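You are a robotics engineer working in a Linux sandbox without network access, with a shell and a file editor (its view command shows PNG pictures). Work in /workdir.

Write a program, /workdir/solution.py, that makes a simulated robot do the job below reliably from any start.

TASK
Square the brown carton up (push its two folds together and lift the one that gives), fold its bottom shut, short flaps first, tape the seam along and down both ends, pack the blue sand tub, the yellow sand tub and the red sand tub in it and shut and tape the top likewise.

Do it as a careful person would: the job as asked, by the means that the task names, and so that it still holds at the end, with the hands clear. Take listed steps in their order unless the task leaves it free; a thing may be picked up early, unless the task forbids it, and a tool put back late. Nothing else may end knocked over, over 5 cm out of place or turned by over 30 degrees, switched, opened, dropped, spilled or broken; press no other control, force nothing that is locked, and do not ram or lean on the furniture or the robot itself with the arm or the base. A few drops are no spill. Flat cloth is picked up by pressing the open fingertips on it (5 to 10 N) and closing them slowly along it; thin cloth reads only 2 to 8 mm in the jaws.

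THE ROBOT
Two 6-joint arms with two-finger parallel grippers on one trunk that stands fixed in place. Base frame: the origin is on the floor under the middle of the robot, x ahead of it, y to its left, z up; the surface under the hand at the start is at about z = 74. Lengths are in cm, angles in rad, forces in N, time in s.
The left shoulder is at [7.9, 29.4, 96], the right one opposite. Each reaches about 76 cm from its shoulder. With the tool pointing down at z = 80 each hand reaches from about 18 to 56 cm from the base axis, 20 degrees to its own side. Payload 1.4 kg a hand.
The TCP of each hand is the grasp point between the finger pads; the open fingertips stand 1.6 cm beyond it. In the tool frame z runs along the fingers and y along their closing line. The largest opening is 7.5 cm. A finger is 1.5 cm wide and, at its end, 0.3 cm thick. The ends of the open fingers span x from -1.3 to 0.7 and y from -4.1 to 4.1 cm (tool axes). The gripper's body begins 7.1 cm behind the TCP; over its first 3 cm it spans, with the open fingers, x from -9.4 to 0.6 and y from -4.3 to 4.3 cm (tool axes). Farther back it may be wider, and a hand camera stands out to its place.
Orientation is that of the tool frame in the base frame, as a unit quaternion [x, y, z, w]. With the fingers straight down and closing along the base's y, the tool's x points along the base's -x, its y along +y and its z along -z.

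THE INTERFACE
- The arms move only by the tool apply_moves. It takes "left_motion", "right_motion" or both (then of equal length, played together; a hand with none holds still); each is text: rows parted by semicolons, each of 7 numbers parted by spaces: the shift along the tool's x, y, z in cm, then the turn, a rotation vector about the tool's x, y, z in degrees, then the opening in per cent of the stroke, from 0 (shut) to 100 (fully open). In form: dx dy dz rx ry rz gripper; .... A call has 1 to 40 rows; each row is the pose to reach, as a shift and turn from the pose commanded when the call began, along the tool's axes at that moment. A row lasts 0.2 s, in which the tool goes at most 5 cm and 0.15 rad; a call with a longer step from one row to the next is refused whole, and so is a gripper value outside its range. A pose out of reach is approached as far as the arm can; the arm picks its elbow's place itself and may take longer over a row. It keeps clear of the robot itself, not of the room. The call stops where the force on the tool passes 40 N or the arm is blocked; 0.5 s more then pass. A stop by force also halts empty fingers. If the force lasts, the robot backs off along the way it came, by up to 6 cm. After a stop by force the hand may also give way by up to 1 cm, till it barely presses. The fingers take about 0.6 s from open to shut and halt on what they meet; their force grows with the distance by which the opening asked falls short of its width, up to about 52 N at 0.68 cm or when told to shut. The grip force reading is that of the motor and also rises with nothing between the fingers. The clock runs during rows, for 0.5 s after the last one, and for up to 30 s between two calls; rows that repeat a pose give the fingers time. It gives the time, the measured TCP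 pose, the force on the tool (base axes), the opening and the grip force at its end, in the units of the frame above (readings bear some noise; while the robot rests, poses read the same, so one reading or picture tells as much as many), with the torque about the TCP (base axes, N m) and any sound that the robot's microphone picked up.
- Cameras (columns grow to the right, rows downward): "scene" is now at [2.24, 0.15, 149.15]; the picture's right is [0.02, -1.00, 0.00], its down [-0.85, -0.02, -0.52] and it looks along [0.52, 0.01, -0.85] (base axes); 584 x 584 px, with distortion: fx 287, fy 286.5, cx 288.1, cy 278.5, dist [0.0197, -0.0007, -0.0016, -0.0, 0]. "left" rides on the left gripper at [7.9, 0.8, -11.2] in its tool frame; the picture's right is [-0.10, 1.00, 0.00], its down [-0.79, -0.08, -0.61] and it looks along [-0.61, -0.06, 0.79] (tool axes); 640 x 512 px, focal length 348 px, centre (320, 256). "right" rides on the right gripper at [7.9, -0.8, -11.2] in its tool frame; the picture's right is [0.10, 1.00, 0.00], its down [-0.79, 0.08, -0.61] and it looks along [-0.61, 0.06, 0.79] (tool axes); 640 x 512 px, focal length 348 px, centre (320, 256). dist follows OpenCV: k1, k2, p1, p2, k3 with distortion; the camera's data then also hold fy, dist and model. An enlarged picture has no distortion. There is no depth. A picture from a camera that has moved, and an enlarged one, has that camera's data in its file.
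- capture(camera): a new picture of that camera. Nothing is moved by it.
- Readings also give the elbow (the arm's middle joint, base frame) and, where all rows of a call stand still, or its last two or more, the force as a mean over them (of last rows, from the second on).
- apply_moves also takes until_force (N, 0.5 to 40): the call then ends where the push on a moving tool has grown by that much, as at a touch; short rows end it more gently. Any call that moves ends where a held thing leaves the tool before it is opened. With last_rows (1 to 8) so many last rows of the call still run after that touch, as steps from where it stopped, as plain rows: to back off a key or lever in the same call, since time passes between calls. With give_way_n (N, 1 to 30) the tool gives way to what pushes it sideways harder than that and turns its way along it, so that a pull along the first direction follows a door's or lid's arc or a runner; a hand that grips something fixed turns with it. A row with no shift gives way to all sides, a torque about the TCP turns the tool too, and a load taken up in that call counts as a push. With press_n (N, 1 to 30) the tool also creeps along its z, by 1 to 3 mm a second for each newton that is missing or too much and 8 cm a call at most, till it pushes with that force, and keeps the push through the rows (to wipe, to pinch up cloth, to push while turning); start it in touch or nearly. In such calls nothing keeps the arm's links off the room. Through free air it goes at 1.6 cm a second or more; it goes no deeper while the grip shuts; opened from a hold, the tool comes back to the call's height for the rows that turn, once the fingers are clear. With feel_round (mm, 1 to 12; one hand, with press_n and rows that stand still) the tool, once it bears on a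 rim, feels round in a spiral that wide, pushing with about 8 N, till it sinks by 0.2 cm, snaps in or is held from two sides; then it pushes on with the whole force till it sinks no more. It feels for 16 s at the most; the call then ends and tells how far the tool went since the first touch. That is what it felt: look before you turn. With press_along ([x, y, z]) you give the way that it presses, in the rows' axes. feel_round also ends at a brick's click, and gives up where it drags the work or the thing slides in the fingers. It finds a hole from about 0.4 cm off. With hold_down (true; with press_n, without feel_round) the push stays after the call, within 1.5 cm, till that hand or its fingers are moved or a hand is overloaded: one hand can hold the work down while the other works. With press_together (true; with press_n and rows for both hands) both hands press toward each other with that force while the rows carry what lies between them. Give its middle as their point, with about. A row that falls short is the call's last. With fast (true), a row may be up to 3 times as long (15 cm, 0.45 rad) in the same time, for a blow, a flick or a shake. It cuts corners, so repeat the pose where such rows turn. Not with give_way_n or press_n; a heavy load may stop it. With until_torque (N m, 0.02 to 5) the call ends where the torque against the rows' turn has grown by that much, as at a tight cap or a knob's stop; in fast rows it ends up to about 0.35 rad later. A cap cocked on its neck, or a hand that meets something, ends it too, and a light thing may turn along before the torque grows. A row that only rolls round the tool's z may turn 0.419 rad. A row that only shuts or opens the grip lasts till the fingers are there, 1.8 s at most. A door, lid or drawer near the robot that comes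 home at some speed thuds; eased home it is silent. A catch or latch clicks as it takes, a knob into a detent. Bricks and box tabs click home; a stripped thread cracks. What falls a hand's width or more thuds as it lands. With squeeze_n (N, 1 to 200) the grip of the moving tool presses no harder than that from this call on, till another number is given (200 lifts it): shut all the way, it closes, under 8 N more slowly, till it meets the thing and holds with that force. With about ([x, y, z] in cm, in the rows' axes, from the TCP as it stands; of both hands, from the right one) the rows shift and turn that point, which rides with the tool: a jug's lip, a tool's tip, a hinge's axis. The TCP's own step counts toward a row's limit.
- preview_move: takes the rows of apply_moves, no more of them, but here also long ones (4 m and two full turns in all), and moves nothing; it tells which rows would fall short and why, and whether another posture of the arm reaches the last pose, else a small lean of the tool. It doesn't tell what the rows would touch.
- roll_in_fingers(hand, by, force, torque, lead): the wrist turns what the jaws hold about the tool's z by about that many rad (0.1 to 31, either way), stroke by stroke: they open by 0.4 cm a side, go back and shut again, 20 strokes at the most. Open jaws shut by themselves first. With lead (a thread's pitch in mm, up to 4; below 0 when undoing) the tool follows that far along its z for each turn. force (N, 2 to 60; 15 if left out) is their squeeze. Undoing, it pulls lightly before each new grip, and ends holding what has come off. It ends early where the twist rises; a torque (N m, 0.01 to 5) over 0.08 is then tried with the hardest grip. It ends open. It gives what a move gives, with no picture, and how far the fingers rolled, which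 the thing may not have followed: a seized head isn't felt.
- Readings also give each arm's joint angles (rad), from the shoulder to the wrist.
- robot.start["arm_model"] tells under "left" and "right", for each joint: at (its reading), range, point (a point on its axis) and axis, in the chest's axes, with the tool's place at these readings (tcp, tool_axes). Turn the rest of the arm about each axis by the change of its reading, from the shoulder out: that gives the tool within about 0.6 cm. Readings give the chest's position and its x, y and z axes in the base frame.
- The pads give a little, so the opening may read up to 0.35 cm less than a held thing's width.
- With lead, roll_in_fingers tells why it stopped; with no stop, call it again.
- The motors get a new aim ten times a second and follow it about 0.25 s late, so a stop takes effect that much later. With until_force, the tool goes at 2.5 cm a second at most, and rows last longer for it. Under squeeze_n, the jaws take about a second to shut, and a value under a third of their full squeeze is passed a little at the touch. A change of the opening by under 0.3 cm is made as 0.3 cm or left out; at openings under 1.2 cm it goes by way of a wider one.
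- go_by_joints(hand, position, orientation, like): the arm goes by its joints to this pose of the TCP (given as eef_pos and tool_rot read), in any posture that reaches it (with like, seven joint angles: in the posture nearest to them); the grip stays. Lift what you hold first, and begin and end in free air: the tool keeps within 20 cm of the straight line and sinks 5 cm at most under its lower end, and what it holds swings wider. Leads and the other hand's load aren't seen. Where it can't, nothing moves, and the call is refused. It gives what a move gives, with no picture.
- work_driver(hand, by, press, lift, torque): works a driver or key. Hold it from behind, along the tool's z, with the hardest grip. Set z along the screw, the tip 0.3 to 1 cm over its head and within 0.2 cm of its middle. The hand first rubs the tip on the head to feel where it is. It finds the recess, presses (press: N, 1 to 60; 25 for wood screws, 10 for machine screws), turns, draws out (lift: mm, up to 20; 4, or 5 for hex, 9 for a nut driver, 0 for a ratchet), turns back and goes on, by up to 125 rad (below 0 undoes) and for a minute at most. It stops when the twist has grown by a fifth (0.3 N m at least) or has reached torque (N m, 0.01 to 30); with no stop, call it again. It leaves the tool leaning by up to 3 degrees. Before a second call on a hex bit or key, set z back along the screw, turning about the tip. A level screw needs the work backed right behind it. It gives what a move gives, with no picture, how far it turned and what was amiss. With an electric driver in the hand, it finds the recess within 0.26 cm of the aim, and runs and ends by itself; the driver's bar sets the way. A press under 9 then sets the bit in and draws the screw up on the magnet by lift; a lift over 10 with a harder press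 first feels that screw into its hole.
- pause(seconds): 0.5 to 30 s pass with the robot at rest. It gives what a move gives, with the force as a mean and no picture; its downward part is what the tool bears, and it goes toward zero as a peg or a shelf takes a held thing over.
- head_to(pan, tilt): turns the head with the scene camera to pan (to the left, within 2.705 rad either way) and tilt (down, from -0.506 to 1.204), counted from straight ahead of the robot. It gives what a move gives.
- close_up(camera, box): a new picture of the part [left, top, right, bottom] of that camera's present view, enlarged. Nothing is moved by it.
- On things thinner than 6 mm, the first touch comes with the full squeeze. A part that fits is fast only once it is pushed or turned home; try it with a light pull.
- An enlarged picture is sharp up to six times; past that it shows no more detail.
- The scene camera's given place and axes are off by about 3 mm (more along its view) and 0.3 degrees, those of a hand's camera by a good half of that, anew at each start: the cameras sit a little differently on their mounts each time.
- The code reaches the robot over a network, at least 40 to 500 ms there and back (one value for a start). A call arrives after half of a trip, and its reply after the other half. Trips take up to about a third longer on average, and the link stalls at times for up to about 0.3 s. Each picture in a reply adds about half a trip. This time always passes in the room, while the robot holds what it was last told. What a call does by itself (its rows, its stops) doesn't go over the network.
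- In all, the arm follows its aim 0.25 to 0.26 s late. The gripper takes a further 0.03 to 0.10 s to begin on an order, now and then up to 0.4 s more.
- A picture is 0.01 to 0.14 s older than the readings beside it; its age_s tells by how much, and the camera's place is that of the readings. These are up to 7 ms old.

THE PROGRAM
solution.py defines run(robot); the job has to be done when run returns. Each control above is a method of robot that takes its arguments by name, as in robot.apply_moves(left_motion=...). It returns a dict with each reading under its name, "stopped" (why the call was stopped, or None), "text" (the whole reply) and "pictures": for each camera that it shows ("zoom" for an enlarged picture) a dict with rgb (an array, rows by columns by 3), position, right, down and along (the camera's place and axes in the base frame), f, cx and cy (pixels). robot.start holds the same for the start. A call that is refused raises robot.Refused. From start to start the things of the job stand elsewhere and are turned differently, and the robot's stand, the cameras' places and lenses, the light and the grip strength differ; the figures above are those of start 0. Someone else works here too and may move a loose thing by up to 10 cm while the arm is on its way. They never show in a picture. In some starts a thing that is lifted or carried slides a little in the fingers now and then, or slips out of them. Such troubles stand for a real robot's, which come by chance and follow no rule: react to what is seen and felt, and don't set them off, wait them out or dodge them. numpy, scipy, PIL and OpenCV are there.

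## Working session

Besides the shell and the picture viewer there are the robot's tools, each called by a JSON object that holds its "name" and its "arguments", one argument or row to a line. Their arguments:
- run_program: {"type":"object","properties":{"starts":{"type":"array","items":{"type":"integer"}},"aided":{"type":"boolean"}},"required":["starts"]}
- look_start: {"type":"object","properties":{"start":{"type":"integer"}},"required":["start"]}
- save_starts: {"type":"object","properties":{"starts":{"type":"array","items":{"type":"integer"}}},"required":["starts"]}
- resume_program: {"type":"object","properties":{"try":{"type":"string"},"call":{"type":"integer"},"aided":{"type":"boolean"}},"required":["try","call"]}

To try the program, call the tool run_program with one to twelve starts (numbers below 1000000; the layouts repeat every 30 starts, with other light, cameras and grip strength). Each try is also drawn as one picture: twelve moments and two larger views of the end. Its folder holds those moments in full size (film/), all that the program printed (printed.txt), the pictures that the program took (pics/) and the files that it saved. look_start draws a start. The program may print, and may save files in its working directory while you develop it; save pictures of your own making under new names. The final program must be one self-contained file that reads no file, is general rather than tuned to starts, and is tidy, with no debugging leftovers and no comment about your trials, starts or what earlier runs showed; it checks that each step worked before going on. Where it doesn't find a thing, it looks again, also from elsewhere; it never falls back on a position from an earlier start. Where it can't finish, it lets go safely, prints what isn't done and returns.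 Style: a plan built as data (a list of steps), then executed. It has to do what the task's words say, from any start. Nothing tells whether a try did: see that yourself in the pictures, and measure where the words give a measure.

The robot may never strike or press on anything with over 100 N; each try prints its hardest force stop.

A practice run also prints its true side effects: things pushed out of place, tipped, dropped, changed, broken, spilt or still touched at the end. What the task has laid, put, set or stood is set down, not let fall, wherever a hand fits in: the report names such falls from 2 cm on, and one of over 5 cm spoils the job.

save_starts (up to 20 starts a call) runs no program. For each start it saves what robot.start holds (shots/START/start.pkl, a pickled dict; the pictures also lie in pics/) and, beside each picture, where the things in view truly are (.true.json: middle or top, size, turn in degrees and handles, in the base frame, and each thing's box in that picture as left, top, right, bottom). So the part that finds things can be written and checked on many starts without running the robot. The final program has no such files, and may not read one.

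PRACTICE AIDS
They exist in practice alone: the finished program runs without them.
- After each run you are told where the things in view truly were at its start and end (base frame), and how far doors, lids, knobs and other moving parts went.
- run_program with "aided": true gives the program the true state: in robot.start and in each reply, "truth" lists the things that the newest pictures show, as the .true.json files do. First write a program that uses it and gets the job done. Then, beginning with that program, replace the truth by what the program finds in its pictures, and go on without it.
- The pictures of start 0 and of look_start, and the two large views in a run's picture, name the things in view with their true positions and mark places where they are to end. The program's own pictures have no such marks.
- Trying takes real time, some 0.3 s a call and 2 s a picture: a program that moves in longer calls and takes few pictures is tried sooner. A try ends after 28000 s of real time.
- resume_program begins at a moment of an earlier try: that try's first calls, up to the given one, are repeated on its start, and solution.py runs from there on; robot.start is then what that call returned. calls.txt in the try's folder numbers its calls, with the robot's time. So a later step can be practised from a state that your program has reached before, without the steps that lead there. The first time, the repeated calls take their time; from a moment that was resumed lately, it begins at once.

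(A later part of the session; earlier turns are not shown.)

```bash
cd /workdir; md5sum solution.py tmp/final_v1.py; ls runs/104_start137 runs/104_start137/pics | head -80; tail -30 runs/104_start137/printed.txt
```

```text
b58446e77dd3b0487c866c003fe6b5bc  solution.py
b58446e77dd3b0487c866c003fe6b5bc  tmp/final_v1.py
runs/104_start137:
calls.txt
film
film.png
pics
printed.txt
solution.py

runs/104_start137/pics:
000_left.json
000_left.png
000_right.json
000_right.png
000_scene.json
000_scene.png
008_scene.json
008_scene.png
009_scene.json
009_scene.png
010_scene.json
010_scene.png
011_scene.json
011_scene.png
012_scene.json
012_scene.png
013_zoom.json
013_zoom.png
014_scene.json
014_scene.png
015_scene.json
015_scene.png
016_scene.json
016_scene.png
017_scene.json
017_scene.png
018_zoom.json
018_zoom.png
022_zoom.json
022_zoom.png
026_zoom.json
026_zoom.png
030_zoom.json
030_zoom.png
033_zoom.json
033_zoom.png
037_zoom.json
037_zoom.png
040_zoom.json
040_zoom.png
044_zoom.json
044_zoom.png
048_zoom.json
048_zoom.png
051_scene.json
051_scene.png
052_zoom.json
052_zoom.png
055_zoom.json
055_zoom.png
062_zoom.json
062_zoom.png
072_zoom.json
072_zoom.png
075_zoom.json
075_zoom.png
079_zoom.json
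079_zoom.png
083_zoom.json
083_zoom.png
086_zoom.json
086_zoom.png
090_zoom.json
090_zoom.png
094_zoom.json
094_zoom.png
097_zoom.json
097_zoom.png
100_scene.json
100_scene.png
101_zoom.json
Trouble with "tape the bottom": a move was stopped: stopped in row 26 (right hand): the held thing left the tool; the commanded pose is now the measured one.
Trouble with "lay the gun ready for the bottom": nothing of the colour sought is in view.
Cannot check "lay the gun ready for the bottom": nothing of the colour sought is in view.
Trouble with "lay the gun ready for the bottom": nothing of the colour sought is in view.
Cannot check "lay the gun ready for the bottom": nothing of the colour sought is in view.
Trouble with "lay the gun ready for the bottom": nothing of the colour sought is in view.
Cannot check "lay the gun ready for the bottom": nothing of the colour sought is in view.
Trouble with "lay the gun ready for the bottom": nothing of the colour sought is in view.
Cannot check "lay the gun ready for the bottom": nothing of the colour sought is in view.
Not done: lay the gun ready for the bottom; turn the carton for taping its bottom; tape the bottom; turn the carton back; lay the carton down; stand the carton upright; spread the long top flaps; pack the blue tub; pack the yellow tub; pack the red tub; fold the short top flaps; fold the near top flap; fold the far top flap; lay the gun ready for the top; turn the carton for taping its top; tape the top; put the gun back.
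```

```bash
cd /workdir; cat runs/104_start138/printed.txt; cat dev/verify.py; cat dev/mk.sh; cat dev/final.sh
```

```text
Trouble with "tape the bottom": the tape does not stick to the end wall.
Trouble with "tape the bottom": the tape does not stick to the end wall.
While recovering: a move was stopped: stopped in row 2 (right hand): the force on the tool passed its limit at 40 N (the readings are from after the stop); the commanded pose is now the measured one
The carton is packed and taped.
# usage: ./py dev/verify.py 103  -> tmp/v.png : per start bottom tape | tubs | top tape
import json,sys,glob,numpy as np,cv2
from PIL import Image, ImageDraw
g={'__name__':'lib'}; exec(compile(open('/workdir/tmp/final_v1.py').read(),'s','exec'),g); globals().update(g)
rows=[]
for d in sorted(glob.glob('runs/%s_start*'%sys.argv[1])):
    Z_=[]
    for f in sorted(glob.glob(d+'/pics/*zoom.png')):
        j=json.load(open(f[:-4]+'.json')); v=View(dict(j,rgb=np.zeros((2,2,3))))
        W,H=Image.open(f).size
        for z in (84.5,91.7):
            p=v.on_level(np.array([W/2,H/2]),z); w=W/v.scale(p)
            if 31<w<33: Z_.append((f,z)); break
    low=[f for f,z in Z_ if z<90]; high=[f for f,z in Z_ if z>90]
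    print(d,len(high),len(low))
    tiles=[Image.open(f).convert('RGB').resize((300,300)) for f in (high[-1],low[-2],low[-1])]
    im=Image.new('RGB',(900,300))
    for k,t in enumerate(tiles): im.paste(t,(300*k,0))
    ImageDraw.Draw(im).text((3,3),d[5:],fill=(255,0,0)); rows.append(im)
n=(len(rows)+1)//2
out=Image.new('RGB',(1810,300*n),'white')
for k,r in enumerate(rows): out.paste(r,(910*(k%2),300*(k//2)))
out.save('tmp/v.png')
#!/bin/bash
# usage: [R=018:mark] [N=lines] dev/mk.sh extra files...   (dev build + dry run)
cd /workdir; cat src/a_base.py src/dev.py src/b_things.py src/c_*.py src/d_carton.py src/e_*.py src/f_plan.py src/t_truth.py src/z_dev.py "$@" > solution.py 2>/dev/null
if [ -n "$R" ]; then python3 - "$R" <<'P'
import sys,glob,pickle
t,m=sys.argv[1].split(':')
d=sorted(glob.glob('runs/%s*'%t))[0]
tm,st=pickle.load(open('%s/state_%s.pkl'%(d,m),'rb'))
calls=[l.split() for l in open(d+'/calls.txt') if l.split() and l.split()[0].isdigit()]
c=[int(l[0]) for l in calls if float(l[1])<=tm+0.051][-1]
open('solution.py','a').write('\nRESUME = %r\nRESUME_AT = %r\n'%(st,m))
print('resume try',d[5:],'call',c)
P
fi
python3 -m py_compile solution.py
./py dev/dry.py 2>&1 | cut -c1-400 | tail -${N:-2}
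#!/bin/bash
# final build: no dev lines
cd /workdir; cat src/a_base.py src/b_things.py src/c_see.py src/c_true.py src/c_work.py src/d_carton.py src/e_pack.py src/e_tape.py src/f_plan.py | grep -v '#DEV' > ${1:-solution.py}
python3 -m py_compile ${1:-solution.py} && wc -l ${1:-solution.py}
python3 - ${1:-solution.py} <<'P'
import ast,sys,re,builtins,collections
src=open(sys.argv[1]).read(); tree=ast.parse(src)
loads=collections.Counter(n.id for n in ast.walk(tree) if isinstance(n,ast.Name) and isinstance(n.ctx,ast.Load))
attrs=collections.Counter(n.attr for n in ast.walk(tree) if isinstance(n,ast.Attribute) and isinstance(n.ctx,ast.Load))
top=set()
for n in tree.body:
    if isinstance(n,(ast.FunctionDef,ast.ClassDef)): top.add(n.name)
    elif isinstance(n,ast.Assign):
        for t in n.targets:
            top|={m.id for m in ast.walk(t) if isinstance(m,ast.Name) and isinstance(m.ctx,ast.Store)}
    elif isinstance(n,(ast.Import,ast.ImportFrom)): top|={(a.asname or a.name) for a in n.names}
print('unused top:',sorted(t for t in top if not loads[t] and t!='run'))
print('unused methods:',[m.name for c in tree.body if isinstance(c,ast.ClassDef) for m in c.body if isinstance(m,ast.FunctionDef) and not attrs[m.name] and m.name!='__init__'])
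print('unused attrs:',sorted({n.attr for n in ast.walk(tree) if isinstance(n,ast.Attribute) and isinstance(n.ctx,ast.Store) and not attrs[n.attr]}))
stores={n.id for n in ast.walk(tree) if isinstance(n,ast.Name) and isinstance(n.ctx,ast.Store)}|{a.arg for n in ast.walk(tree) if isinstance(n,ast.arguments) for a in n.args+n.kwonlyargs+[x for x in (n.vararg,n.kwarg) if x]}|{n.name for n in ast.walk(tree) if isinstance(n,(ast.FunctionDef,ast.ExceptHandler))}
print('undefined:',sorted(n for n in loads if n not in top|stores and not hasattr(builtins,n)))
for f in ast.walk(tree):
    if isinstance(f,ast.FunctionDef):
        l={n.id for n in ast.walk(f) if isinstance(n,ast.Name) and isinstance(n.ctx,ast.Load)}
        s={n.id for n in ast.walk(f) if isinstance(n,ast.Name) and isinstance(n.ctx,ast.Store)}|{a.arg for a in f.args.args}
        u=s-l-{'_','self'}
        if u: print('unused in',f.name,u)
print('longest',max(map(len,src.split('\n'))), 'over 140:',sum(len(l)>140 for l in src.split('\n')))
P
```

View /workdir/runs/104_start137/film.png

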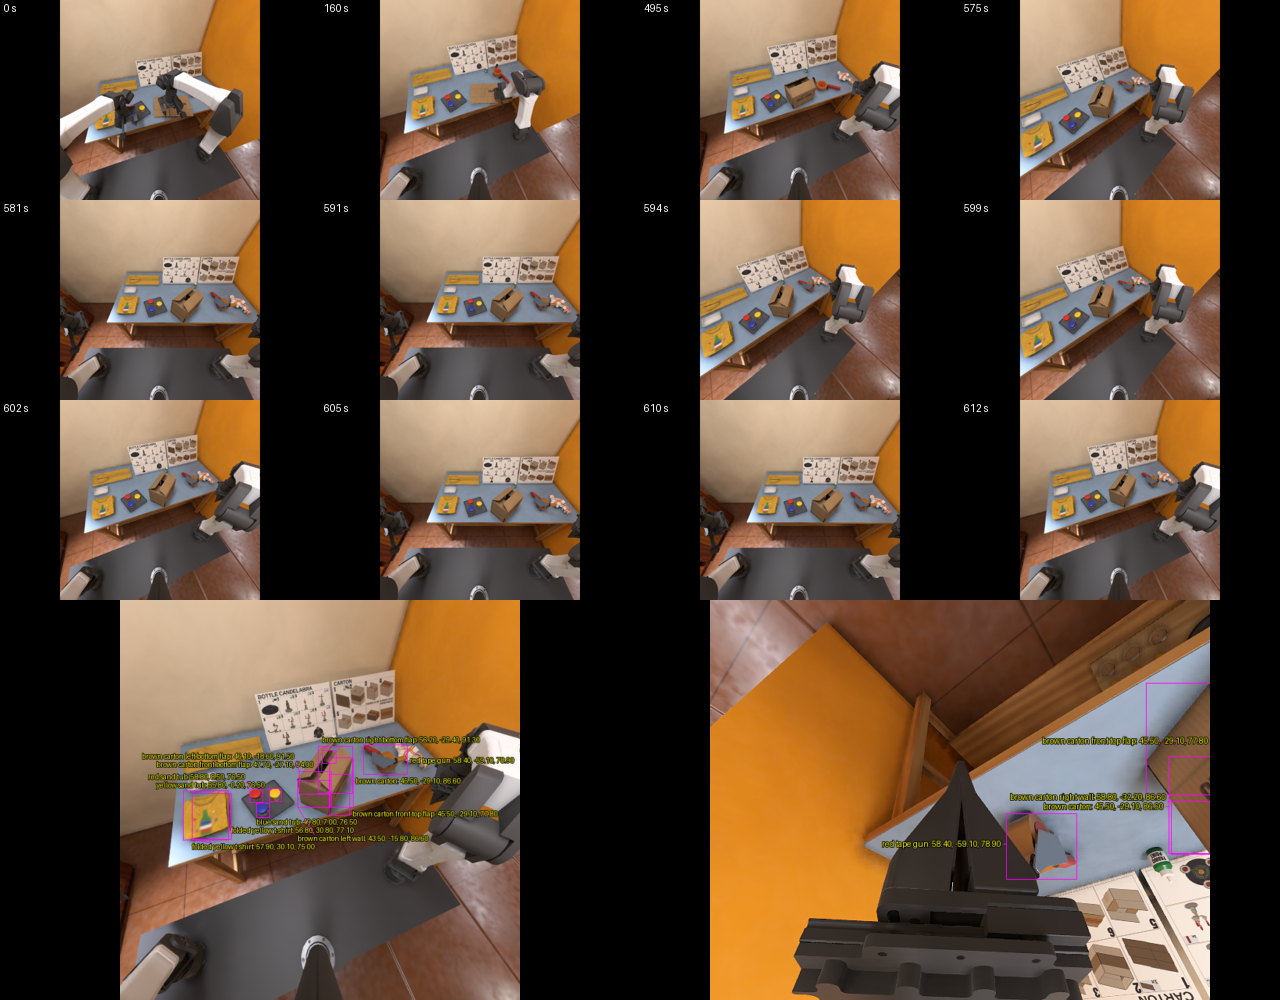

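```bash
cd /workdir; ls runs/104_start137/pics/*.png | tail -22; tail -60 runs/104_start137/calls.txt | cut -c1-220
```

```text
runs/104_start137/pics/354_scene.png
runs/104_start137/pics/356_scene.png
runs/104_start137/pics/357_scene.png
runs/104_start137/pics/359_scene.png
runs/104_start137/pics/360_scene.png
runs/104_start137/pics/362_scene.png
runs/104_start137/pics/363_scene.png
runs/104_start137/pics/365_scene.png
runs/104_start137/pics/366_scene.png
runs/104_start137/pics/368_scene.png
runs/104_start137/pics/369_scene.png
runs/104_start137/pics/371_scene.png
runs/104_start137/pics/372_scene.png
runs/104_start137/pics/374_scene.png
runs/104_start137/pics/375_scene.png
runs/104_start137/pics/377_scene.png
runs/104_start137/pics/378_scene.png
runs/104_start137/pics/380_scene.png
runs/104_start137/pics/381_scene.png
runs/104_start137/pics/383_scene.png
runs/104_start137/pics/384_scene.png
runs/104_start137/pics/386_scene.png
290 579.5 s capture
291 581.1 s head_to
292 581.2 s capture
293 581.3 s capture
294 582.6 s head_to
295 582.7 s capture
296 582.8 s capture
297 584.2 s head_to
298 584.2 s capture
299 584.3 s capture
300 585.9 s head_to
301 586.0 s capture
302 586.1 s capture
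303 587.4 s head_to
304 587.5 s capture
305 587.6 s capture
306 589.0 s head_to
307 589.0 s capture
308 589.1 s capture
309 590.7 s head_to
310 590.8 s capture
311 590.9 s capture
312 592.2 s head_to
313 592.3 s capture
314 592.4 s capture
315 593.7 s head_to
316 593.8 s capture
317 593.9 s capture
318 595.5 s head_to
319 595.5 s capture
320 595.7 s capture
321 597.0 s head_to
322 597.1 s capture
323 597.2 s capture
324 598.5 s head_to
325 598.6 s capture
326 598.7 s capture
327 600.3 s head_to
328 600.3 s capture
329 600.4 s capture
330 601.8 s head_to
331 601.9 s capture
332 602.0 s capture
333 603.3 s head_to
334 603.4 s capture
335 603.5 s capture
336 605.1 s head_to
337 605.1 s capture
338 605.2 s capture
339 606.6 s head_to
340 606.7 s capture
341 606.8 s capture
342 608.1 s head_to
343 608.2 s capture
344 608.3 s capture
345 609.9 s head_to
346 609.9 s capture
347 610.0 s capture
348 611.4 s head_to
349 611.5 s capture
```

```bash
cd /workdir; cat src/e_tape.py
```

```text
# ---------------------------------------------------------------- the tape gun

Grasp = namedtuple('Grasp', 'place axes')
Grasp.__doc__ = "The TCP and the tool axes in the gun's own axes."


def handle_grasp(tilt, reverse=False, roll=0):
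    return Grasp(HANDLE + 2 * abs(sin(roll)) * Z, turn(X, roll) @ frame(vec(sin(tilt), 0, -cos(tilt)), -Y if reverse else Y))


# Only with the hand the other way round can the roller be brought to both ends of the carton.
TAPING = handle_grasp(15, reverse=True)
MOVING = [handle_grasp(tilt) for tilt in range(19, 60, 6)] + [handle_grasp(tilt, reverse=True) for tilt in (15, 25, 5)]
STRETCHING = [handle_grasp(tilt, reverse, roll) for roll in (-18, 18, -30, 30) for tilt in (0, 20) for reverse in (False, True)]


def at_handle(gun, grasp, above=0.0, back=0.0, grip=None):
    R = turn(Z, gun.yaw) @ grasp.axes
    return Way(gun.hub + turn(Z, gun.yaw) @ grasp.place + above * Z - back * R[:, 2], R, grip)


def hold_gun(job, grasp):
    job.grasp = grasp
    job.rig.right.take(GUN_WEIGHT, (GUN_MIDDLE - grasp.place) @ grasp.axes,
                       np.c_[(GUN_BALLS[:, :3] - grasp.place) @ grasp.axes, GUN_BALLS[:, 3]], partial(lay_gun, job, job.gun))


def take_gun(job, grasp):
    """Come over the gun's handle, centre the fingers on it by the hand's own camera, and lift it."""
    rig, arm = job.rig, job.rig.right
    arm.point = TCP
    rig.travel(arm, at_handle(job.gun, grasp, 0, 7, 80))
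    view = rig.look('right')
    beside = np.linspace(-4, 4, 41)
    top = job.gun.hub + np.array([[HANDLE + vec(f, l, 1.3) for l in beside] for f in range(-6, 3)]) @ turn(Z, job.gun.yaw).T
    red = view.sample(Colours(view, job.table).reddish.astype(np.float32), top) > 0.5
    middles = [beside[row].mean() for row in red if 7 < row.sum() < 23]
    log('   HAND gun', red.sum(1), f1(middles))  #DEV
    if len(middles) < 3 or abs(np.median(middles)) > 1.8:
        raise Trouble('the tape gun has been moved')
    gun = job.gun._replace(hub=job.gun.hub + np.median(middles) * toward(job.gun.yaw + 90))
    rig.move(right=[at_handle(gun, grasp, 0, 4), at_handle(gun, grasp)], step=2)
    rig.move(right=Way(grip=0), hold=2)
    if not 1.6 < arm.width < 3.2:
        raise Trouble("the right hand has missed the tape gun's handle")
    del rig.blocks['gun']
    hold_gun(job, grasp)
    rig.move(right=at_handle(gun, grasp, 4), step=1)


def lay_gun(job, gun):
    """The gun sags in the fingers, so its head lands first; it is let go only when the handle is down too."""
    rig, arm, grasp = job.rig, job.rig.right, job.grasp
    arm.point = TCP
    rig.travel(arm, at_handle(gun, grasp, 5))
    rig.move(right=at_handle(gun, grasp, 0.5), step=1)
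    arm.release()
    rig.follow(only=Z, right=[at_handle(gun, grasp)] * 2)
    rig.move(right=Way(arm.at() - 0.3 * Z, grip=80), hold=2)
    rig.move(right=at_handle(gun, grasp, 0, 7))
    job.gun = gun
    rig.blocks['gun'] = gun_block(gun)


def gun_lies_at(job, place):
    gun, place = see_gun(job), getattr(job, place)
    return norm(gun_block(gun).centre - gun_block(place).centre) < 2.8 and abs(gun.yaw - place.yaw) < 12


def move_gun(job, place):
    """Lay the gun elsewhere. The grasp leans as far as the reach demands; if none suits both places, it goes in stages."""
    def ease(grasp):
        return arm.ease([at_handle(gun, grasp, *offset) for gun in (job.gun, goal) for offset in ((0, 0), (5, 0), (0, 7))])

    arm = job.rig.right
    for _ in range(3):
        if gun_lies_at(job, place):
            return
        arm.point = TCP
        for grasps, share in product((MOVING, STRETCHING), (1, 0.6, 0.4)):
            goal = Gun(*(a + share * (b - a) for a, b in zip(job.gun, getattr(job, place))))
            grasp = max(grasps, key=ease)
            if ease(grasp) > 0.1:
                break
        else:
            raise Trouble('the tape gun is out of reach')
        log('   share', share, f1(grasp.axes[:, 2] * 57), ease(grasp))  #DEV
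        take_gun(job, grasp)
        lay_gun(job, goal)
        park(job, 'right')


# ---------------------------------------------------------------- taping

TAIL = 5.0
FAR_TILT = -55
WALL_PUSH, TOP_PUSH = 4.0, 6.0


class Seam:
    """Places for the roller: so far along the seam from its right end, and so high over the shut flaps."""

    def __init__(self, job):
        self.rig, self.arm, self.grasp = job.rig, job.rig.right, job.grasp
        self.s, self.n = job.box.s, job.box.n
        self.corner = job.box.rim + BOARD * Z - END * self.s
        self.arm.point = (ROLLER - self.grasp.place) @ self.grasp.axes

    def way(self, along, up, tilt=0, ahead=0.0, down=0.0):
        head, left = sin(tilt) * self.s - cos(tilt) * Z, -sin(tilt) * Z - cos(tilt) * self.s
        R = np.column_stack([head, left, np.cross(head, left)]) @ self.grasp.axes
        return Way(self.corner + along * self.s + up * Z, R, 0, ahead * self.s - down * Z)

    def roller(self):
        offset = self.arm.at() - self.corner
        return offset @ self.s, offset[2]

    def go(self, *places, step=1.5):
        DEV['quiet'] = 1  #DEV
        self.rig.move(right=[self.way(*place) for place in places], step=step)
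        DEV['quiet'] = 0; log('t%.0f' % DEV['time'], f1(places[-1]), '-> s %.2f z %.2f n %.2f' % (*self.roller(), (self.arm.at() - self.corner) @ self.n), '*%.2f' % DEV['share']['right'] if DEV['share']['right'] < 1 else '', DEV.pop('heard', ''))  #DEV
        if abs((self.arm.at() - self.corner) @ self.n) > 2:
            raise Trouble('the roller has run off the seam')
        return self.roller()

    def confirm_tape(self):
        if 'snap' in self.rig.heard():
            raise Trouble('the tape has torn')


def hold_flaps(job):
    """Press both long flaps shut with the left hand's two fingertips. A push that slants along the fingers spares the soft wrist."""
    rig, arm, box = job.rig, job.rig.left, job.box
    spot = box.rim + 9 * box.s
    arm.point = TIP_EDGE

    def tips(above, grip, push=0):
        """The more upright the hand, the less it lags; it leans as far as the reach demands."""
        ways = [Way(spot + above * Z, lean(box.yaw - 180, tilt), grip, -push * (Z + 0.3 * box.s)) for tilt in range(39, 66, 2)]
        return max(ways, key=lambda way: arm.ease([way]))

    rig.travel(arm, tips(7, 100))
    confirm_box(job)
    rig.move(left=tips(3.9, 100), step=1.5)
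    log('   TILT', round(math.degrees(math.acos(-tips(0.3, 40).R[2, 2]))))  #DEV
    rig.move(left=[tips(3.1, 80, 4), tips(1.9, 54, 9), tips(0.3, 40, 12)], step=1)
    angles()  #DEV
    if (arm.at() - spot)[2] > 1.3:
        raise Trouble('the long flaps do not go shut')
    job.expect(flaps=(90, 90, 90, 90))
    see_box(job)


def see_roller(job):
    """The gun shifts in the fingers, so hold its head beyond the carton's end and measure how it sits."""
    seam = Seam(job)
    job.rig.travel(seam.arm, seam.way(-5.5, -2))
    job.rig.wait(0.5)
    p, R = seam.arm.fk(seam.arm.q)
    view = job.rig.zoom(seam.arm.at() + 5 * Z, 13)
    colours = Colours(view, job.table)
    carton = silhouette(view, carton_shape(job.stance, job.carton)) > 0
    evidence = evidence_of(colours.orange, carton | ~(colours.orange | colours.table & (colours.light < 0.2)))

    def grasp(values):
        return Grasp(TAPING.place + vec(values[1], 0, values[2]), turn(Y, values[0]) @ TAPING.axes)

    def shape(values):
        place, axes = grasp(values)
        return head_shape(p - R @ axes.T @ place, R @ axes.T)

    values, misfit = fit_outline(view, evidence, shape, [vec(sag, 0, 0) for sag in range(-20, 21, 4)], (2, 0.4, 0.4),
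                                 lambda v: 0.01 * (v[1] ** 2 + v[2] ** 2))
    log('   ROLLER', f1(values), 'misfit %.2f' % misfit); dev_overlay('roller', view, evidence, shape(values))  #DEV
    if misfit > 0.35 or abs(values[0]) > 18:
        raise Trouble('the tape gun has slipped in the fingers')
    hold_gun(job, grasp(values))


def stick_to_wall(seam, *heights):
    """Roll up the right end wall through these heights, and press harder at the last till the tape is heard to unroll."""
    for push in (WALL_PUSH, WALL_PUSH + 1, WALL_PUSH + 2):
        for height in heights if push == WALL_PUSH else heights[-1:]:
            if seam.go((seam.roller()[0], height, 0, push), step=1)[0] > 1:
                raise Trouble('the end wall gives way')
        if 'rip' in seam.rig.heard():
            return True
    return False


def start_strip(seam):
    """Stick the tape to the right end wall, and roll it up over the edge and onto the flaps. Returns where that wall is.

    The push is eased at the edge, or the roller would leap so far that the tape tears.
    """
    seam.go((-4, -TAIL), (-3, -TAIL))
    seam.rig.heard()
    seam.go((-ROLLER_RADIUS - 0.6, -TAIL, 0, 2.5))
    if not stick_to_wall(seam, -TAIL):
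        raise Trouble('the tape does not stick to the end wall')
    seam.go((seam.roller()[0], -3.4, 0, WALL_PUSH), step=1)
    seam.rig.heard()
    stick_to_wall(seam, -2, -1.2)
    wall = seam.roller()[0]
    seam.go((wall, -1.1, 0, 1), (wall, 1, 0, 1), (wall + 3, 1.2), step=1)
    along, up = seam.go((wall + 3, 0.5, 0, 0.5, TOP_PUSH))
    if along < wall + 1.3:
        raise Trouble('the roller has not come over the edge')
    seam.go((wall + 8.5, up, 0, 0.5, TOP_PUSH), step=1)
    seam.confirm_tape()
    return wall


def anchor(job):
    """Move the left hand out of the gun's way, and hold the carton down by its far side."""
    rig, arm, box = job.rig, job.rig.left, job.box
    arm.point = TIP
    rig.move(left=[Way(force=NO_PUSH), Way(arm.goal() + 3 * Z + 2 * box.s, None, 0)])
    spot = box.rim + 6.5 * box.s + 6.2 * box.n
    rig.travel(arm, Way(spot + 3.5 * Z, lean(box.yaw - 221, 68, -35), 0))
    rig.move(left=Way(spot), step=1.5)
    rig.move(left=Way(arm.at(), force=-12 * Z))
    angles()  #DEV


def end_strip(job, seam, first_wall):
    """Roll the tape on over the left edge and down the left end wall, and tip the gun till its blade cuts."""
    rig = job.rig
    begin, top = seam.roller()
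    edge = first_wall + ROLLER_RADIUS + 2 * END
    for t in (1 / 3, 2 / 3, 1):
        top = seam.go((begin + t * (edge - 3 - begin), top, t * FAR_TILT, 0.3, TOP_PUSH), step=1)[1]
    rig.zoom(job.box.rim, 20); angles(); gun_truth(job, seam)  #DEV
    for ahead in np.arange(edge - 2.5, edge + 4, 0.5):
        along, up = seam.go((ahead, top, FAR_TILT, 0, 4.5))
        if up < top - 1.3:
            break
    wall = seam.go((along, top - 2.4, FAR_TILT, -2, 1.5))[0]
    wall = seam.go((wall, top - 2.4, FAR_TILT, -WALL_PUSH, 1))[0]
    low = top - ROLLER_RADIUS - TAIL + 0.3
    seam.go((wall, low, FAR_TILT, -WALL_PUSH), step=1)
    rig.zoom(job.box.rim, 20); angles(); gun_truth(job, seam)  #DEV
    seam.confirm_tape()
    for tilt in (-46, -41, -38, -35):
        seam.go((wall, low, tilt, -2.5))
        if 'snap' in rig.heard():
            break
    seam.go((wall, low, tilt - 5), (wall + 1.5, low, tilt - 5))
    rig.move(left=[Way(force=NO_PUSH), Way(rig.left.goal() + 2 * Z), Way(rig.left.goal() + 3 * Z + 3 * seam.n)])
    park(job, 'left')
    seam.go((wall + 3, low + 1, tilt - 5), (wall + 3, top + 2, tilt - 5))


def tape(job):
    """Shut the long flaps and lay one strip from the right end wall along the seam to the left end wall."""
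    see_box(job)
    see_gun(job)
    take_gun(job, TAPING)
    hold_flaps(job)
    see_roller(job)
    seam = Seam(job)
    gun_truth(job, seam)  #DEV
    wall = start_strip(seam)
    anchor(job)
    end_strip(job, seam, wall)
    lay_gun(job, job.gun_rest)
    park(job)


def tape_cover(job):
    """The shares of the seam and of the top of the left end wall that are redder than the board beside them."""
    box = job.box
    view = job.rig.zoom(box.rim, 16)
    colour = log_colour(view)
    redness = colour[..., 0] - colour[..., 2]
    seam = [box.rim + BOARD * Z + along * box.s for along in np.linspace(-10.3, 10.3, 30)]
    tail = [box.rim + END * box.s - down * Z for down in np.linspace(0.6, 5.4, 25)]
    shares = []
    for line, least in ((seam, 0.08), (tail, 0.055)):
        near, left, right, far = view.sample(redness, np.array([line + aside * box.n for aside in (-5.5, -0.5, 0.5, 5.5)]))
        excess = np.minimum(left, right) - (near + far) / 2
        log('   COVER', np.round(100 * np.percentile(excess, (0, 25, 50, 100))))  #DEV
        shares.append((excess > least).mean())
    return shares


def is_taped(job):
    see_box(job)
    seam, tail = tape_cover(job)
    job.expect(flaps=(90, 90, 90, 90))
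    if seam < 0.5:
        see_box(job, scan=(NEAR, FAR))
    return seam > 0.9 and tail > 0.5
```

```bash
cd /workdir; grep -n "" runs/104_start137/calls.txt | sed -n 255,292p; ls runs/104_start137/pics/*.png | sed -n 45,90p | xargs -n1 basename | tr '\n' ' '; ls runs/104_start137/film
```

```text
255:255 533.0 s apply_moves
256:256 533.0 s capture
257:257 534.5 s apply_moves
258:258 536.1 s apply_moves
259:259 537.5 s apply_moves
260:260 544.5 s apply_moves
261:261 544.6 s close_up
262:262 546.2 s apply_moves
263:263 549.2 s apply_moves
264:264 549.2 s capture
265:265 549.4 s close_up
266:266 556.0 s apply_moves
267:267 557.8 s apply_moves
268:268 559.0 s apply_moves
269:269 565.5 s apply_moves
270:270 566.3 s go_by_joints
271:271 570.5 s apply_moves
272:272 571.4 s go_by_joints
273:273 571.4 s capture
274:274 571.6 s close_up
275:275 572.1 s close_up
276:276 572.3 s capture
277:277 572.4 s close_up
278:278 573.2 s capture
279:279 574.5 s head_to
280:280 574.6 s capture
281:281 574.7 s capture
282:282 576.3 s head_to
283:283 576.4 s capture
284:284 576.5 s capture
285:285 577.8 s head_to
286:286 577.9 s capture
287:287 578.0 s capture
288:288 579.4 s head_to
289:289 579.4 s capture
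290:290 579.5 s capture
291:291 581.1 s head_to
292:292 581.2 s capture
136_zoom.png 140_zoom.png 164_scene.png 165_zoom.png 166_scene.png 167_zoom.png 169_zoom.png 178_scene.png 179_zoom.png 180_scene.png 181_zoom.png 183_zoom.png 195_scene.png 196_zoom.png 197_scene.png 198_zoom.png 201_zoom.png 225_scene.png 226_zoom.png 227_scene.png 228_zoom.png 230_zoom.png 238_scene.png 239_zoom.png 240_scene.png 241_zoom.png 243_zoom.png 251_scene.png 252_zoom.png 253_scene.png 254_zoom.png 256_right.png 268_scene.png 269_zoom.png 270_scene.png 271_zoom.png 272_scene.png 273_zoom.png 276_zoom.png 280_scene.png 281_zoom.png 286_scene.png 287_zoom.png 288_scene.png 289_zoom.png 290_scene.png 00_0s.png
01_160s.png
02_495s.png
03_575s.png
04_581s.png
05_591s.png
06_594s.png
07_599s.png
08_602s.png
09_605s.png
10_610s.png
11_612s.png
```

```bash
cd /workdir; cat src/c_work.py; cat src/b_things.py
```

```text
# ---------------------------------------------------------------- finding the things

PARKING = dict(left=Way(vec(22, 42, 97), lean(35, 20)), right=Way(vec(20, -50, 97), lean(-45, 10)))
HEAD_POSES = ((-0.35, 0.95), (-0.65, 0.85), (0.0, 0.85))
BOARDS_BEHIND = 41


class Job:
    """What is known of the things, and the places chosen for the work."""

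    def __init__(self, robot):
        self.rig = Rig(robot)
        self.table = self.edge = self.right_end = None
        self.stance, self.carton, self.box = FLAT, np.zeros(8), None
        self.gun = self.gun_home = self.gun_rest = self.grasp = None
        self.flat = self.bench = self.taping = None

    @property
    def flaps(self):
        return self.carton[4:]

    def expect(self, stance=None, box=None, flaps=None):
        """Note how the carton now stands, so that it is looked for there and the arms keep clear of it."""
        self.stance = stance or self.stance
        if box:
            self.carton[:4] = *box.centre[:2], box.yaw, SKEWS[self.stance]
        if flaps is not None:
            self.flaps[:] = flaps
        x, y, yaw, skew = self.carton[:4]
        self.box = Box(vec(x, y, TABLE) if self.stance == FLAT else carton_axes(self.stance, x, y, yaw, skew)[0], yaw)
        corners = np.vstack(carton_shape(self.stance, self.carton)) @ turn(Z, yaw)
        low, high = corners.min(0), corners.max(0)
        self.rig.blocks['carton'] = Block(turn(Z, yaw) @ (low + high) / 2, yaw, (high - low) / 2)


def park(job, *hands):
    """Take the hands out of the scene camera's view of the work."""
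    for hand in hands or HANDS:
        arm = job.rig.arms[hand]
        arm.point = TIP
        if norm(arm.goal() - PARKING[hand].p) > 1:
            job.rig.travel(arm, PARKING[hand])


def glance(job, point=None, radius=None):
    """A picture of the scene or of a part of it, its colours, and the pixels that the arms hide."""
    view = job.rig.look() if point is None else job.rig.zoom(point, radius)
    hidden = silhouette(view, [], [arm.balls(arm.q) + (0, 0, 0, 0.8) for arm in job.rig.arms.values()]) > 0
    return view, Colours(view, job.table), hidden


def search(job, find):
    """Find a thing; where that fails, look again with the head turned elsewhere."""
    try:
        for pose in HEAD_POSES:
            job.rig.face(*pose)
            try:
                return find()
            except Trouble as trouble:
                log('   SEARCH', pose, trouble)  #DEV
                failure = trouble
        raise failure
    finally:
        job.rig.face(*HEAD_POSES[0])


def table_patch(job, view, mask, z, least):
    """The places of the largest patch of a colour on the table."""
    image, places = plan_view(view, mask, z, (job.edge + 0.5, job.edge + BOARDS_BEHIND), (job.right_end + 6, 40))
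    return places[largest_patch(ndimage.binary_fill_holes(image > 0.5), least)]


def see_table(job):
    job.table = table_colour(job.rig.look())
    view, colours, hidden = glance(job)
    image, places = plan_view(view, colours.table & ~hidden, TABLE, (22, 75), (-100, 40), 0.5)
    top = ndimage.binary_opening(image > 0.5, iterations=2)
    if top.mean() < 0.1:
        raise Trouble('the table is not found')
    job.edge = np.percentile(places[top.argmax(0), 0, 0][top.any(0) & (places[0, :, 1] > -60)], 30) + 1.2
    job.right_end = places[top & (places[..., 0] > job.edge + 15)][:, 1].min()
    job.rig.blocks['table'] = Block(vec(job.edge + 50, 0, TABLE - 10), 0, vec(50, 120, 10))
    job.rig.blocks['boards'] = Block(vec(job.edge + BOARDS_BEHIND + 17, 0, TABLE), 0, vec(20, 120, 60))


def see_tray(job):
    view, colours, hidden = glance(job)
    middle, size, yaw = cv2.minAreaRect(table_patch(job, view, colours.dark & ~hidden, TABLE + 0.8, 3)[:, :2].astype(np.float32))
    if not 15 < min(size) <= max(size) < 24:
        raise Trouble('the tray is not found')
    job.rig.blocks['tray'] = Block(level(middle, TABLE), yaw, vec(size[0] / 2 - 0.3, size[1] / 2 - 0.3, 1.2))
    dev_seen('order tray', middle)  #DEV


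def tub_block(lid):
    return Block(lid - TUB_HEIGHT / 2 * Z, 0, vec(2.4, 2.4, TUB_HEIGHT / 2))


def on_tray(job, place, margin=0.0):
    tray = job.rig.blocks['tray']
    return bool((np.abs((place - tray.centre) @ turn(Z, tray.yaw)) < tray.half - margin)[:2].all())


def find_lid(view, colours, colour, hidden, z, x_range, y_range):
    """The middle of the patch that is most like a tub of this colour and no part of a yellow cloth, or None.

    A tub that has fallen over may show only two bands of its colour, with its label between them.
    """
    radius = np.hypot(*np.mgrid[-16:17, -16:17]) / 4
    cloth = plan_view(view, colours.yellowish, z - 0.4, x_range, y_range)[0]
    for mask, depth, bridge, least in ((colours.lid(colour), 0.4, 0, 0.7), (colours.tub(colour), 1.6, 1.6, 0.65)):
        image, places = plan_view(view, mask & ~hidden, z - depth, x_range, y_range)
        image = cv2.morphologyEx(image, cv2.MORPH_CLOSE, np.uint8(radius <= bridge))
        disc, ring = (cv2.filter2D(m, -1, zone / zone.sum(), borderType=cv2.BORDER_CONSTANT)
                      for m, zone in ((image, radius < 2.4), (np.maximum(image, cloth), (radius > 3.2) & (radius < 4))))
        likeness = disc - ring
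        best = places[np.unravel_index(likeness.argmax(), likeness.shape)]
        DEV.setdefault('like', []).append(round(float(likeness.max()), 2))  #DEV
        if likeness.max() > least:
            return level(places[(image > 0.5) & (np.linalg.norm(places - best, axis=2) < 3.6)].mean(0), z)


def gun_outline(job, view):
    """The pixels that the tape gun covers where it was last seen lying."""
    if 'gun' not in job.rig.blocks:
        return np.zeros(view.rgb.shape[:2], bool)
    return silhouette(view, [], [np.c_[job.gun.hub + GUN_BALLS[:, :3] @ turn(Z, job.gun.yaw).T, GUN_BALLS[:, 3] + 0.5]]) > 0


def see_tub(job, colour):
    """The middle of the top of a tub's lid."""
    def find():
        view, colours, _ = glance(job)
        for z in (TABLE + TUB_HEIGHT + TRAY_FLOOR, TABLE + TUB_HEIGHT):
            lid = find_lid(view, colours, colour, gun_outline(job, view), z,
                           (job.edge - 3, job.edge + BOARDS_BEHIND - 3), (job.right_end + 15, 45))
            if lid is None:
                raise Trouble('the %s tub is not found' % colour)
            if on_tray(job, lid):
                break
        return lid

    lid = search(job, find)
    job.rig.blocks[colour] = tub_block(lid)
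    dev_seen(colour + ' sand tub', lid)  #DEV
    return lid


def table_top(job, view):
    """The pixels of the table between its edge and the boards behind."""
    outline = product((job.edge + 0.5, job.edge + BOARDS_BEHIND), np.linspace(job.right_end + 10, 40, 20), [TABLE])
    return silhouette(view, [list(outline)]) > 0


def fit_gun(job, view, colours, hidden, guesses):
    mask = colours.orange | colours.red
    near = (silhouette(view, [cylinder(guesses[0].hub, 22, 4)]) > 0) & (colours.red | ~mask | table_top(job, view))
    evidence = evidence_of(mask, hidden | ~near | colours.brown & ~mask)
    (x, y, yaw), misfit = fit_outline(view, evidence, lambda v: gun_shape(level(v, GUN_HEIGHT), turn(Z, v[2])),
                                      [vec(*gun.hub[:2], gun.yaw) for gun in guesses], (0.7, 0.7, 5))
    log('   GUN %.1f %.1f yaw %.1f misfit %.2f' % (x, y, yaw, misfit))  #DEV
    dev_overlay('gun', view, evidence, gun_shape(vec(x, y, GUN_HEIGHT), turn(Z, yaw)))  #DEV
    if misfit > 0.45:
        raise Trouble('the tape gun is not found')
    return Gun(vec(x, y, GUN_HEIGHT), wrap(yaw))


def see_gun(job):
    def look(*where):
        view, colours, hidden = glance(job, *where)
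        return view, colours, hidden | (silhouette(view, carton_shape(job.stance, job.carton) if job.box else []) > 0)

    def find():
        view, colours, hidden = look()
        hub = level(table_patch(job, view, (colours.orange | colours.red) & ~hidden, TABLE + 4, 12).mean(0), GUN_HEIGHT)
        return fit_gun(job, *look(hub - 5 * X, 24), [Gun(hub, yaw) for yaw in range(-180, 180, 15)])

    job.gun = search(job, find)
    job.rig.blocks['gun'] = gun_block(job.gun)
    dev_seen('red tape gun', job.rig.blocks['gun'].centre, job.gun.yaw)  #DEV
    return job.gun


def carton_evidence(job, view, colours, hidden):
    """Tape, the table's wooden edge and the pictures on the boards are brown too, so they count for little."""
    evidence = evidence_of(colours.brown, hidden | gun_outline(job, view) | colours.red | colours.yellowish | colours.blue)
    evidence[(evidence > 0) & (colours.orange | ~table_top(job, view))] = 0.02
    return evidence


def fit_carton(job, view, evidence, stance, guesses):
    return fit_outline(view, evidence, partial(carton_shape, stance), guesses, (1, 1, 4, 4, 10, 10, 10, 10),
                       lambda v: ((v[3] - SKEWS[stance]) / 200) ** 2 + 1e-4 * np.abs(v[4:] - job.flaps).sum())


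def carton_guesses(job, view, evidence, stance):
    spot = np.argwhere(largest_patch(evidence > 0.5, 3)).mean(0)[::-1]
    guesses = [np.r_[job.carton[:3], SKEWS[stance], job.flaps]] if job.box else []
    for yaw in range(45, 180, 15):
        guess = np.r_[0, 0, yaw, SKEWS[stance], job.flaps]
        offset = np.vstack(carton_shape(stance, guess)).mean(0)
        guess[:2] = (view.on_level(spot, offset[2]) - offset)[:2]
        guesses.append(guess)
    return guesses


def see_box(job, stances=(), scan=()):
    """Find the carton in one of these stances, and measure the flaps named in scan."""
    def find():
        view, colours, hidden = glance(job)
        brown = carton_evidence(job, view, colours, hidden) > 0.5
        view, colours, hidden = glance(job, table_patch(job, view, brown, TABLE + 6 * (job.stance != FLAT), 6).mean(0), 26)
        evidence = carton_evidence(job, view, colours, hidden)
        fits = {stance: fit_carton(job, view, evidence, stance, carton_guesses(job, view, evidence, stance))
                for stance in stances or [job.stance]}
        stance = min(fits, key=lambda stance: fits[stance][1])
        values = np.r_[fits[stance][0][:4], job.flaps]
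        if scan:
            values[4:] = flap_angles(view, colours.light, evidence, stance, values, scan)
        dev_carton(view, evidence, stance, values, fits.values())  #DEV
        if fits[stance][1] > 0.22:
            raise Trouble('the carton is not found')
        return stance, values

    job.stance, job.carton = search(job, find)
    job.expect()
    return job.box


def confirm_box(job):
    """With the hands about to touch it, make sure that the carton is still where it was seen."""
    view, colours, hidden = glance(job, job.rig.blocks['carton'].centre, 26)
    evidence = carton_evidence(job, view, colours, hidden)
    values, misfit = fit_carton(job, view, evidence, job.stance, [job.carton])
    gain = outline_misfit(view, evidence, carton_shape(job.stance, np.r_[job.carton[:4], values[4:]])) - misfit
    log('   CONFIRM', f1(values[:4] - job.carton[:4]), 'misfit %.2f gain %.2f' % (misfit, gain))  #DEV
    if gain > 0.06 and (norm(values[:2] - job.carton[:2]) > 1.3 or abs(values[2] - job.carton[2]) > 7):
        raise Trouble('the carton has been moved')


def free_spot(job, x, y, yaw, length, width):
    """The place nearest to (x, y), to the right of the tray, where an outline of these half sizes is clear of it."""
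    outline = [(a, b, 0) for a in np.linspace(-length, length, 13) for b in np.linspace(-width, width, 13)] @ turn(Z, yaw).T
    while job.rig.blocks['tray'].gap(np.c_[outline + (x, y, TABLE), np.zeros(len(outline))]).min() < 1.2:
        y -= 0.25
    return vec(x, y, TABLE)


def survey(job):
    """Find everything, and choose the places to work at."""
    job.rig.blocks['things'] = Block(vec(75, 0, TABLE), 0, vec(47, 120, 8))
    park(job)
    search(job, partial(see_table, job))
    search(job, partial(see_tray, job))
    job.gun_home = see_gun(job)
    for colour in COLOURS:
        see_tub(job, colour)
    flat = see_box(job)
    del job.rig.blocks['things']
    home = job.gun_home.hub
    y = max(-20.5, home[1] + 27.5)
    x = max(52, job.edge + 17)
    beside_gun = home[1] + np.interp(home[0] - x, (4, 9), (40.5, 35.5))
    job.flat = Box(free_spot(job, x, max(-19, beside_gun, min(flat.centre[1], -14)), 90, 11.4, 12.6), 90)
    x = max(46, job.edge + 10.5)
    yaw = 97 + 1.3 * (x - 46)
    job.bench = Box(free_spot(job, max(x, 51.1 + y / 4), y, yaw, END, SIDE + 1.5), yaw)
    job.taping = Box(free_spot(job, max(48, job.edge + 11), y, TAPING_YAW, END, SIDE), TAPING_YAW)
    hub = vec(max(53, job.edge + 14), job.taping.centre[1] - 24, GUN_HEIGHT)
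    job.gun_rest = Gun(hub, heading(hub - job.rig.right.points[0]) + 70)
    log('SPOTS', job.edge, job.right_end, f1(job.flat.centre), f1(job.bench.centre), f1(job.taping.centre))  #DEV


# Poses (x, y, z, azimuth, tilt, roll) in which the scene camera sees a hand's landmarks against the table.
SHOWING = dict(left=[(39, -24, 97, -20, 70, 85), (40, -25, 100, -95, 75, 0), (37, -19, 100, -90, 50, -85), (38, -21, 99, -80, 60, -100),
                     (52, -23, 91, -70, 75, -75), (54, -23, 90, -60, 75, -100), (49, -8, 99, -20, 70, -60), (51, -19, 87, 10, 70, -40)],
               right=[(48, -12, 91, 95, 60, 0), (43, -11, 96, 75, 75, -5), (44, -11, 90, 30, 70, -75), (44, -11, 97, 75, 75, 75),
                      (55, -14, 89, 85, 70, 105), (52, -21, 89, 75, 20, 65), (38, -13, 99, 15, 15, -15), (37, -31, 95, -45, 60, 55)])
TOUCHING = dict(left=((58, -70), (47, 0)), right=((47, 0), (20, 0)))


def on_flat(job, flat, hand):
    """A place on top of the flat carton, well inside the table's edge, for this hand's fingertips."""
    along, height, nearest = dict(left=(7, 0.87, 35), right=(-14, 1.25, 42))[hand]
    place = flat.centre + along * flat.s + height * Z
    return place + np.clip(max(job.edge + 5, nearest) - place[0], -4, 4) * flat.n


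def calibrate(job, hand):
    """The readings are off by centimetres, so show the hand to the scene camera and touch the flat carton with it."""
    rig, arm = job.rig, job.rig.arms[hand]
    shots, touches = [], []
    arm.point, arm.dq, arm.dp = TCP, np.zeros(6), np.zeros(3)
    arm.reckon_aim()
    for x, y, z, *angles in SHOWING[hand]:
        rig.travel(arm, Way(vec(x, y, z), lean(*angles), 100))
        rig.wait(0.5)
        p, R = arm.fk(arm.q)
        view, colours, _ = glance(job, p + R @ vec(2, 0, -5), 15)
        shots.append((view, colours.light, arm.q))
    fit_arm(arm, shots, touches)
    arm.reckon_aim()
    park(job, hand)
    place = on_flat(job, see_box(job), hand)
    for tilt, roll in TOUCHING[hand]:
        rig.travel(arm, Way(place + 4 * Z, lean(heading(place - arm.points[0]), tilt, roll), 0))
        confirm_box(job)
        rig.feel(arm, place + Z)
        touches.append((arm.q, place[2] - YIELD))
        rig.move(**{hand: [Way(arm.at(), force=NO_PUSH), Way(level(arm.at(), place[2] + 4))]})
    pickle.dump(([(v.__dict__, l, q) for v, l, q in shots], touches, arm.camera), open('cal_%s.pkl' % hand, 'wb'))  #DEV
    if fit_arm(arm, shots, touches) < 6:
        raise Trouble('the %s hand is not seen well enough' % hand)
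    arm.reckon_aim()
    park(job, hand)


# ---------------------------------------------------------------- the things

HALF_LENGTH, HALF_WIDTH, HALF_HEIGHT, FLAP, BOARD = 11.0, 7.5, 5.05, 7.5, 0.35
END, SIDE = HALF_LENGTH + BOARD, HALF_WIDTH + BOARD

COLOURS = ('blue', 'yellow', 'red')
TUB_RADIUS, TUB_HEIGHT, TRAY_FLOOR = 2.6, 4.2, 0.4


class Box(namedtuple('Box', 'centre yaw')):
    """The squared carton. s runs along its seam to the left, n across it away from the robot."""

    @property
    def s(self):
        return toward(self.yaw)

    @property
    def n(self):
        return toward(self.yaw - 90)

    @property
    def rim(self):
        return self.centre + HALF_HEIGHT * Z


Gun = namedtuple('Gun', 'hub yaw')
Gun.__doc__ = "The tape gun lying on its side: the middle of its roll, and the heading from its handle to its head."

# Places on the gun, from the middle of its roll: toward its head, to its left, and up.
HANDLE = vec(-10.5, -2.6, -0.3)
ROLLER = vec(10.3, -6.0, 0)
GUN_MIDDLE = vec(-1, -1, 0)
GUN_WEIGHT = 4.5
GUN_HEIGHT = TABLE + 2.9
ROLLER_RADIUS = 1.2
GUN_BALLS = np.array([[3.9 * cos(a), 3.9 * sin(a), z, 1.8] for a in range(0, 360, 36) for z in (-1.4, 1.4)] + [[0, 0, 0, 3.4]]
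                     + [[f, -2.6, 0, 1.7] for f in (-8, -11, -14, -17.5)] + [[*ROLLER, 2.7], [6.5, -4, 0, 2.8]])


def gun_block(gun):
    return Block(level(gun.hub + turn(Z, gun.yaw) @ vec(-3.8, -0.95, 0), GUN_HEIGHT), gun.yaw, vec(15.4, 6.4, 2.9))
```

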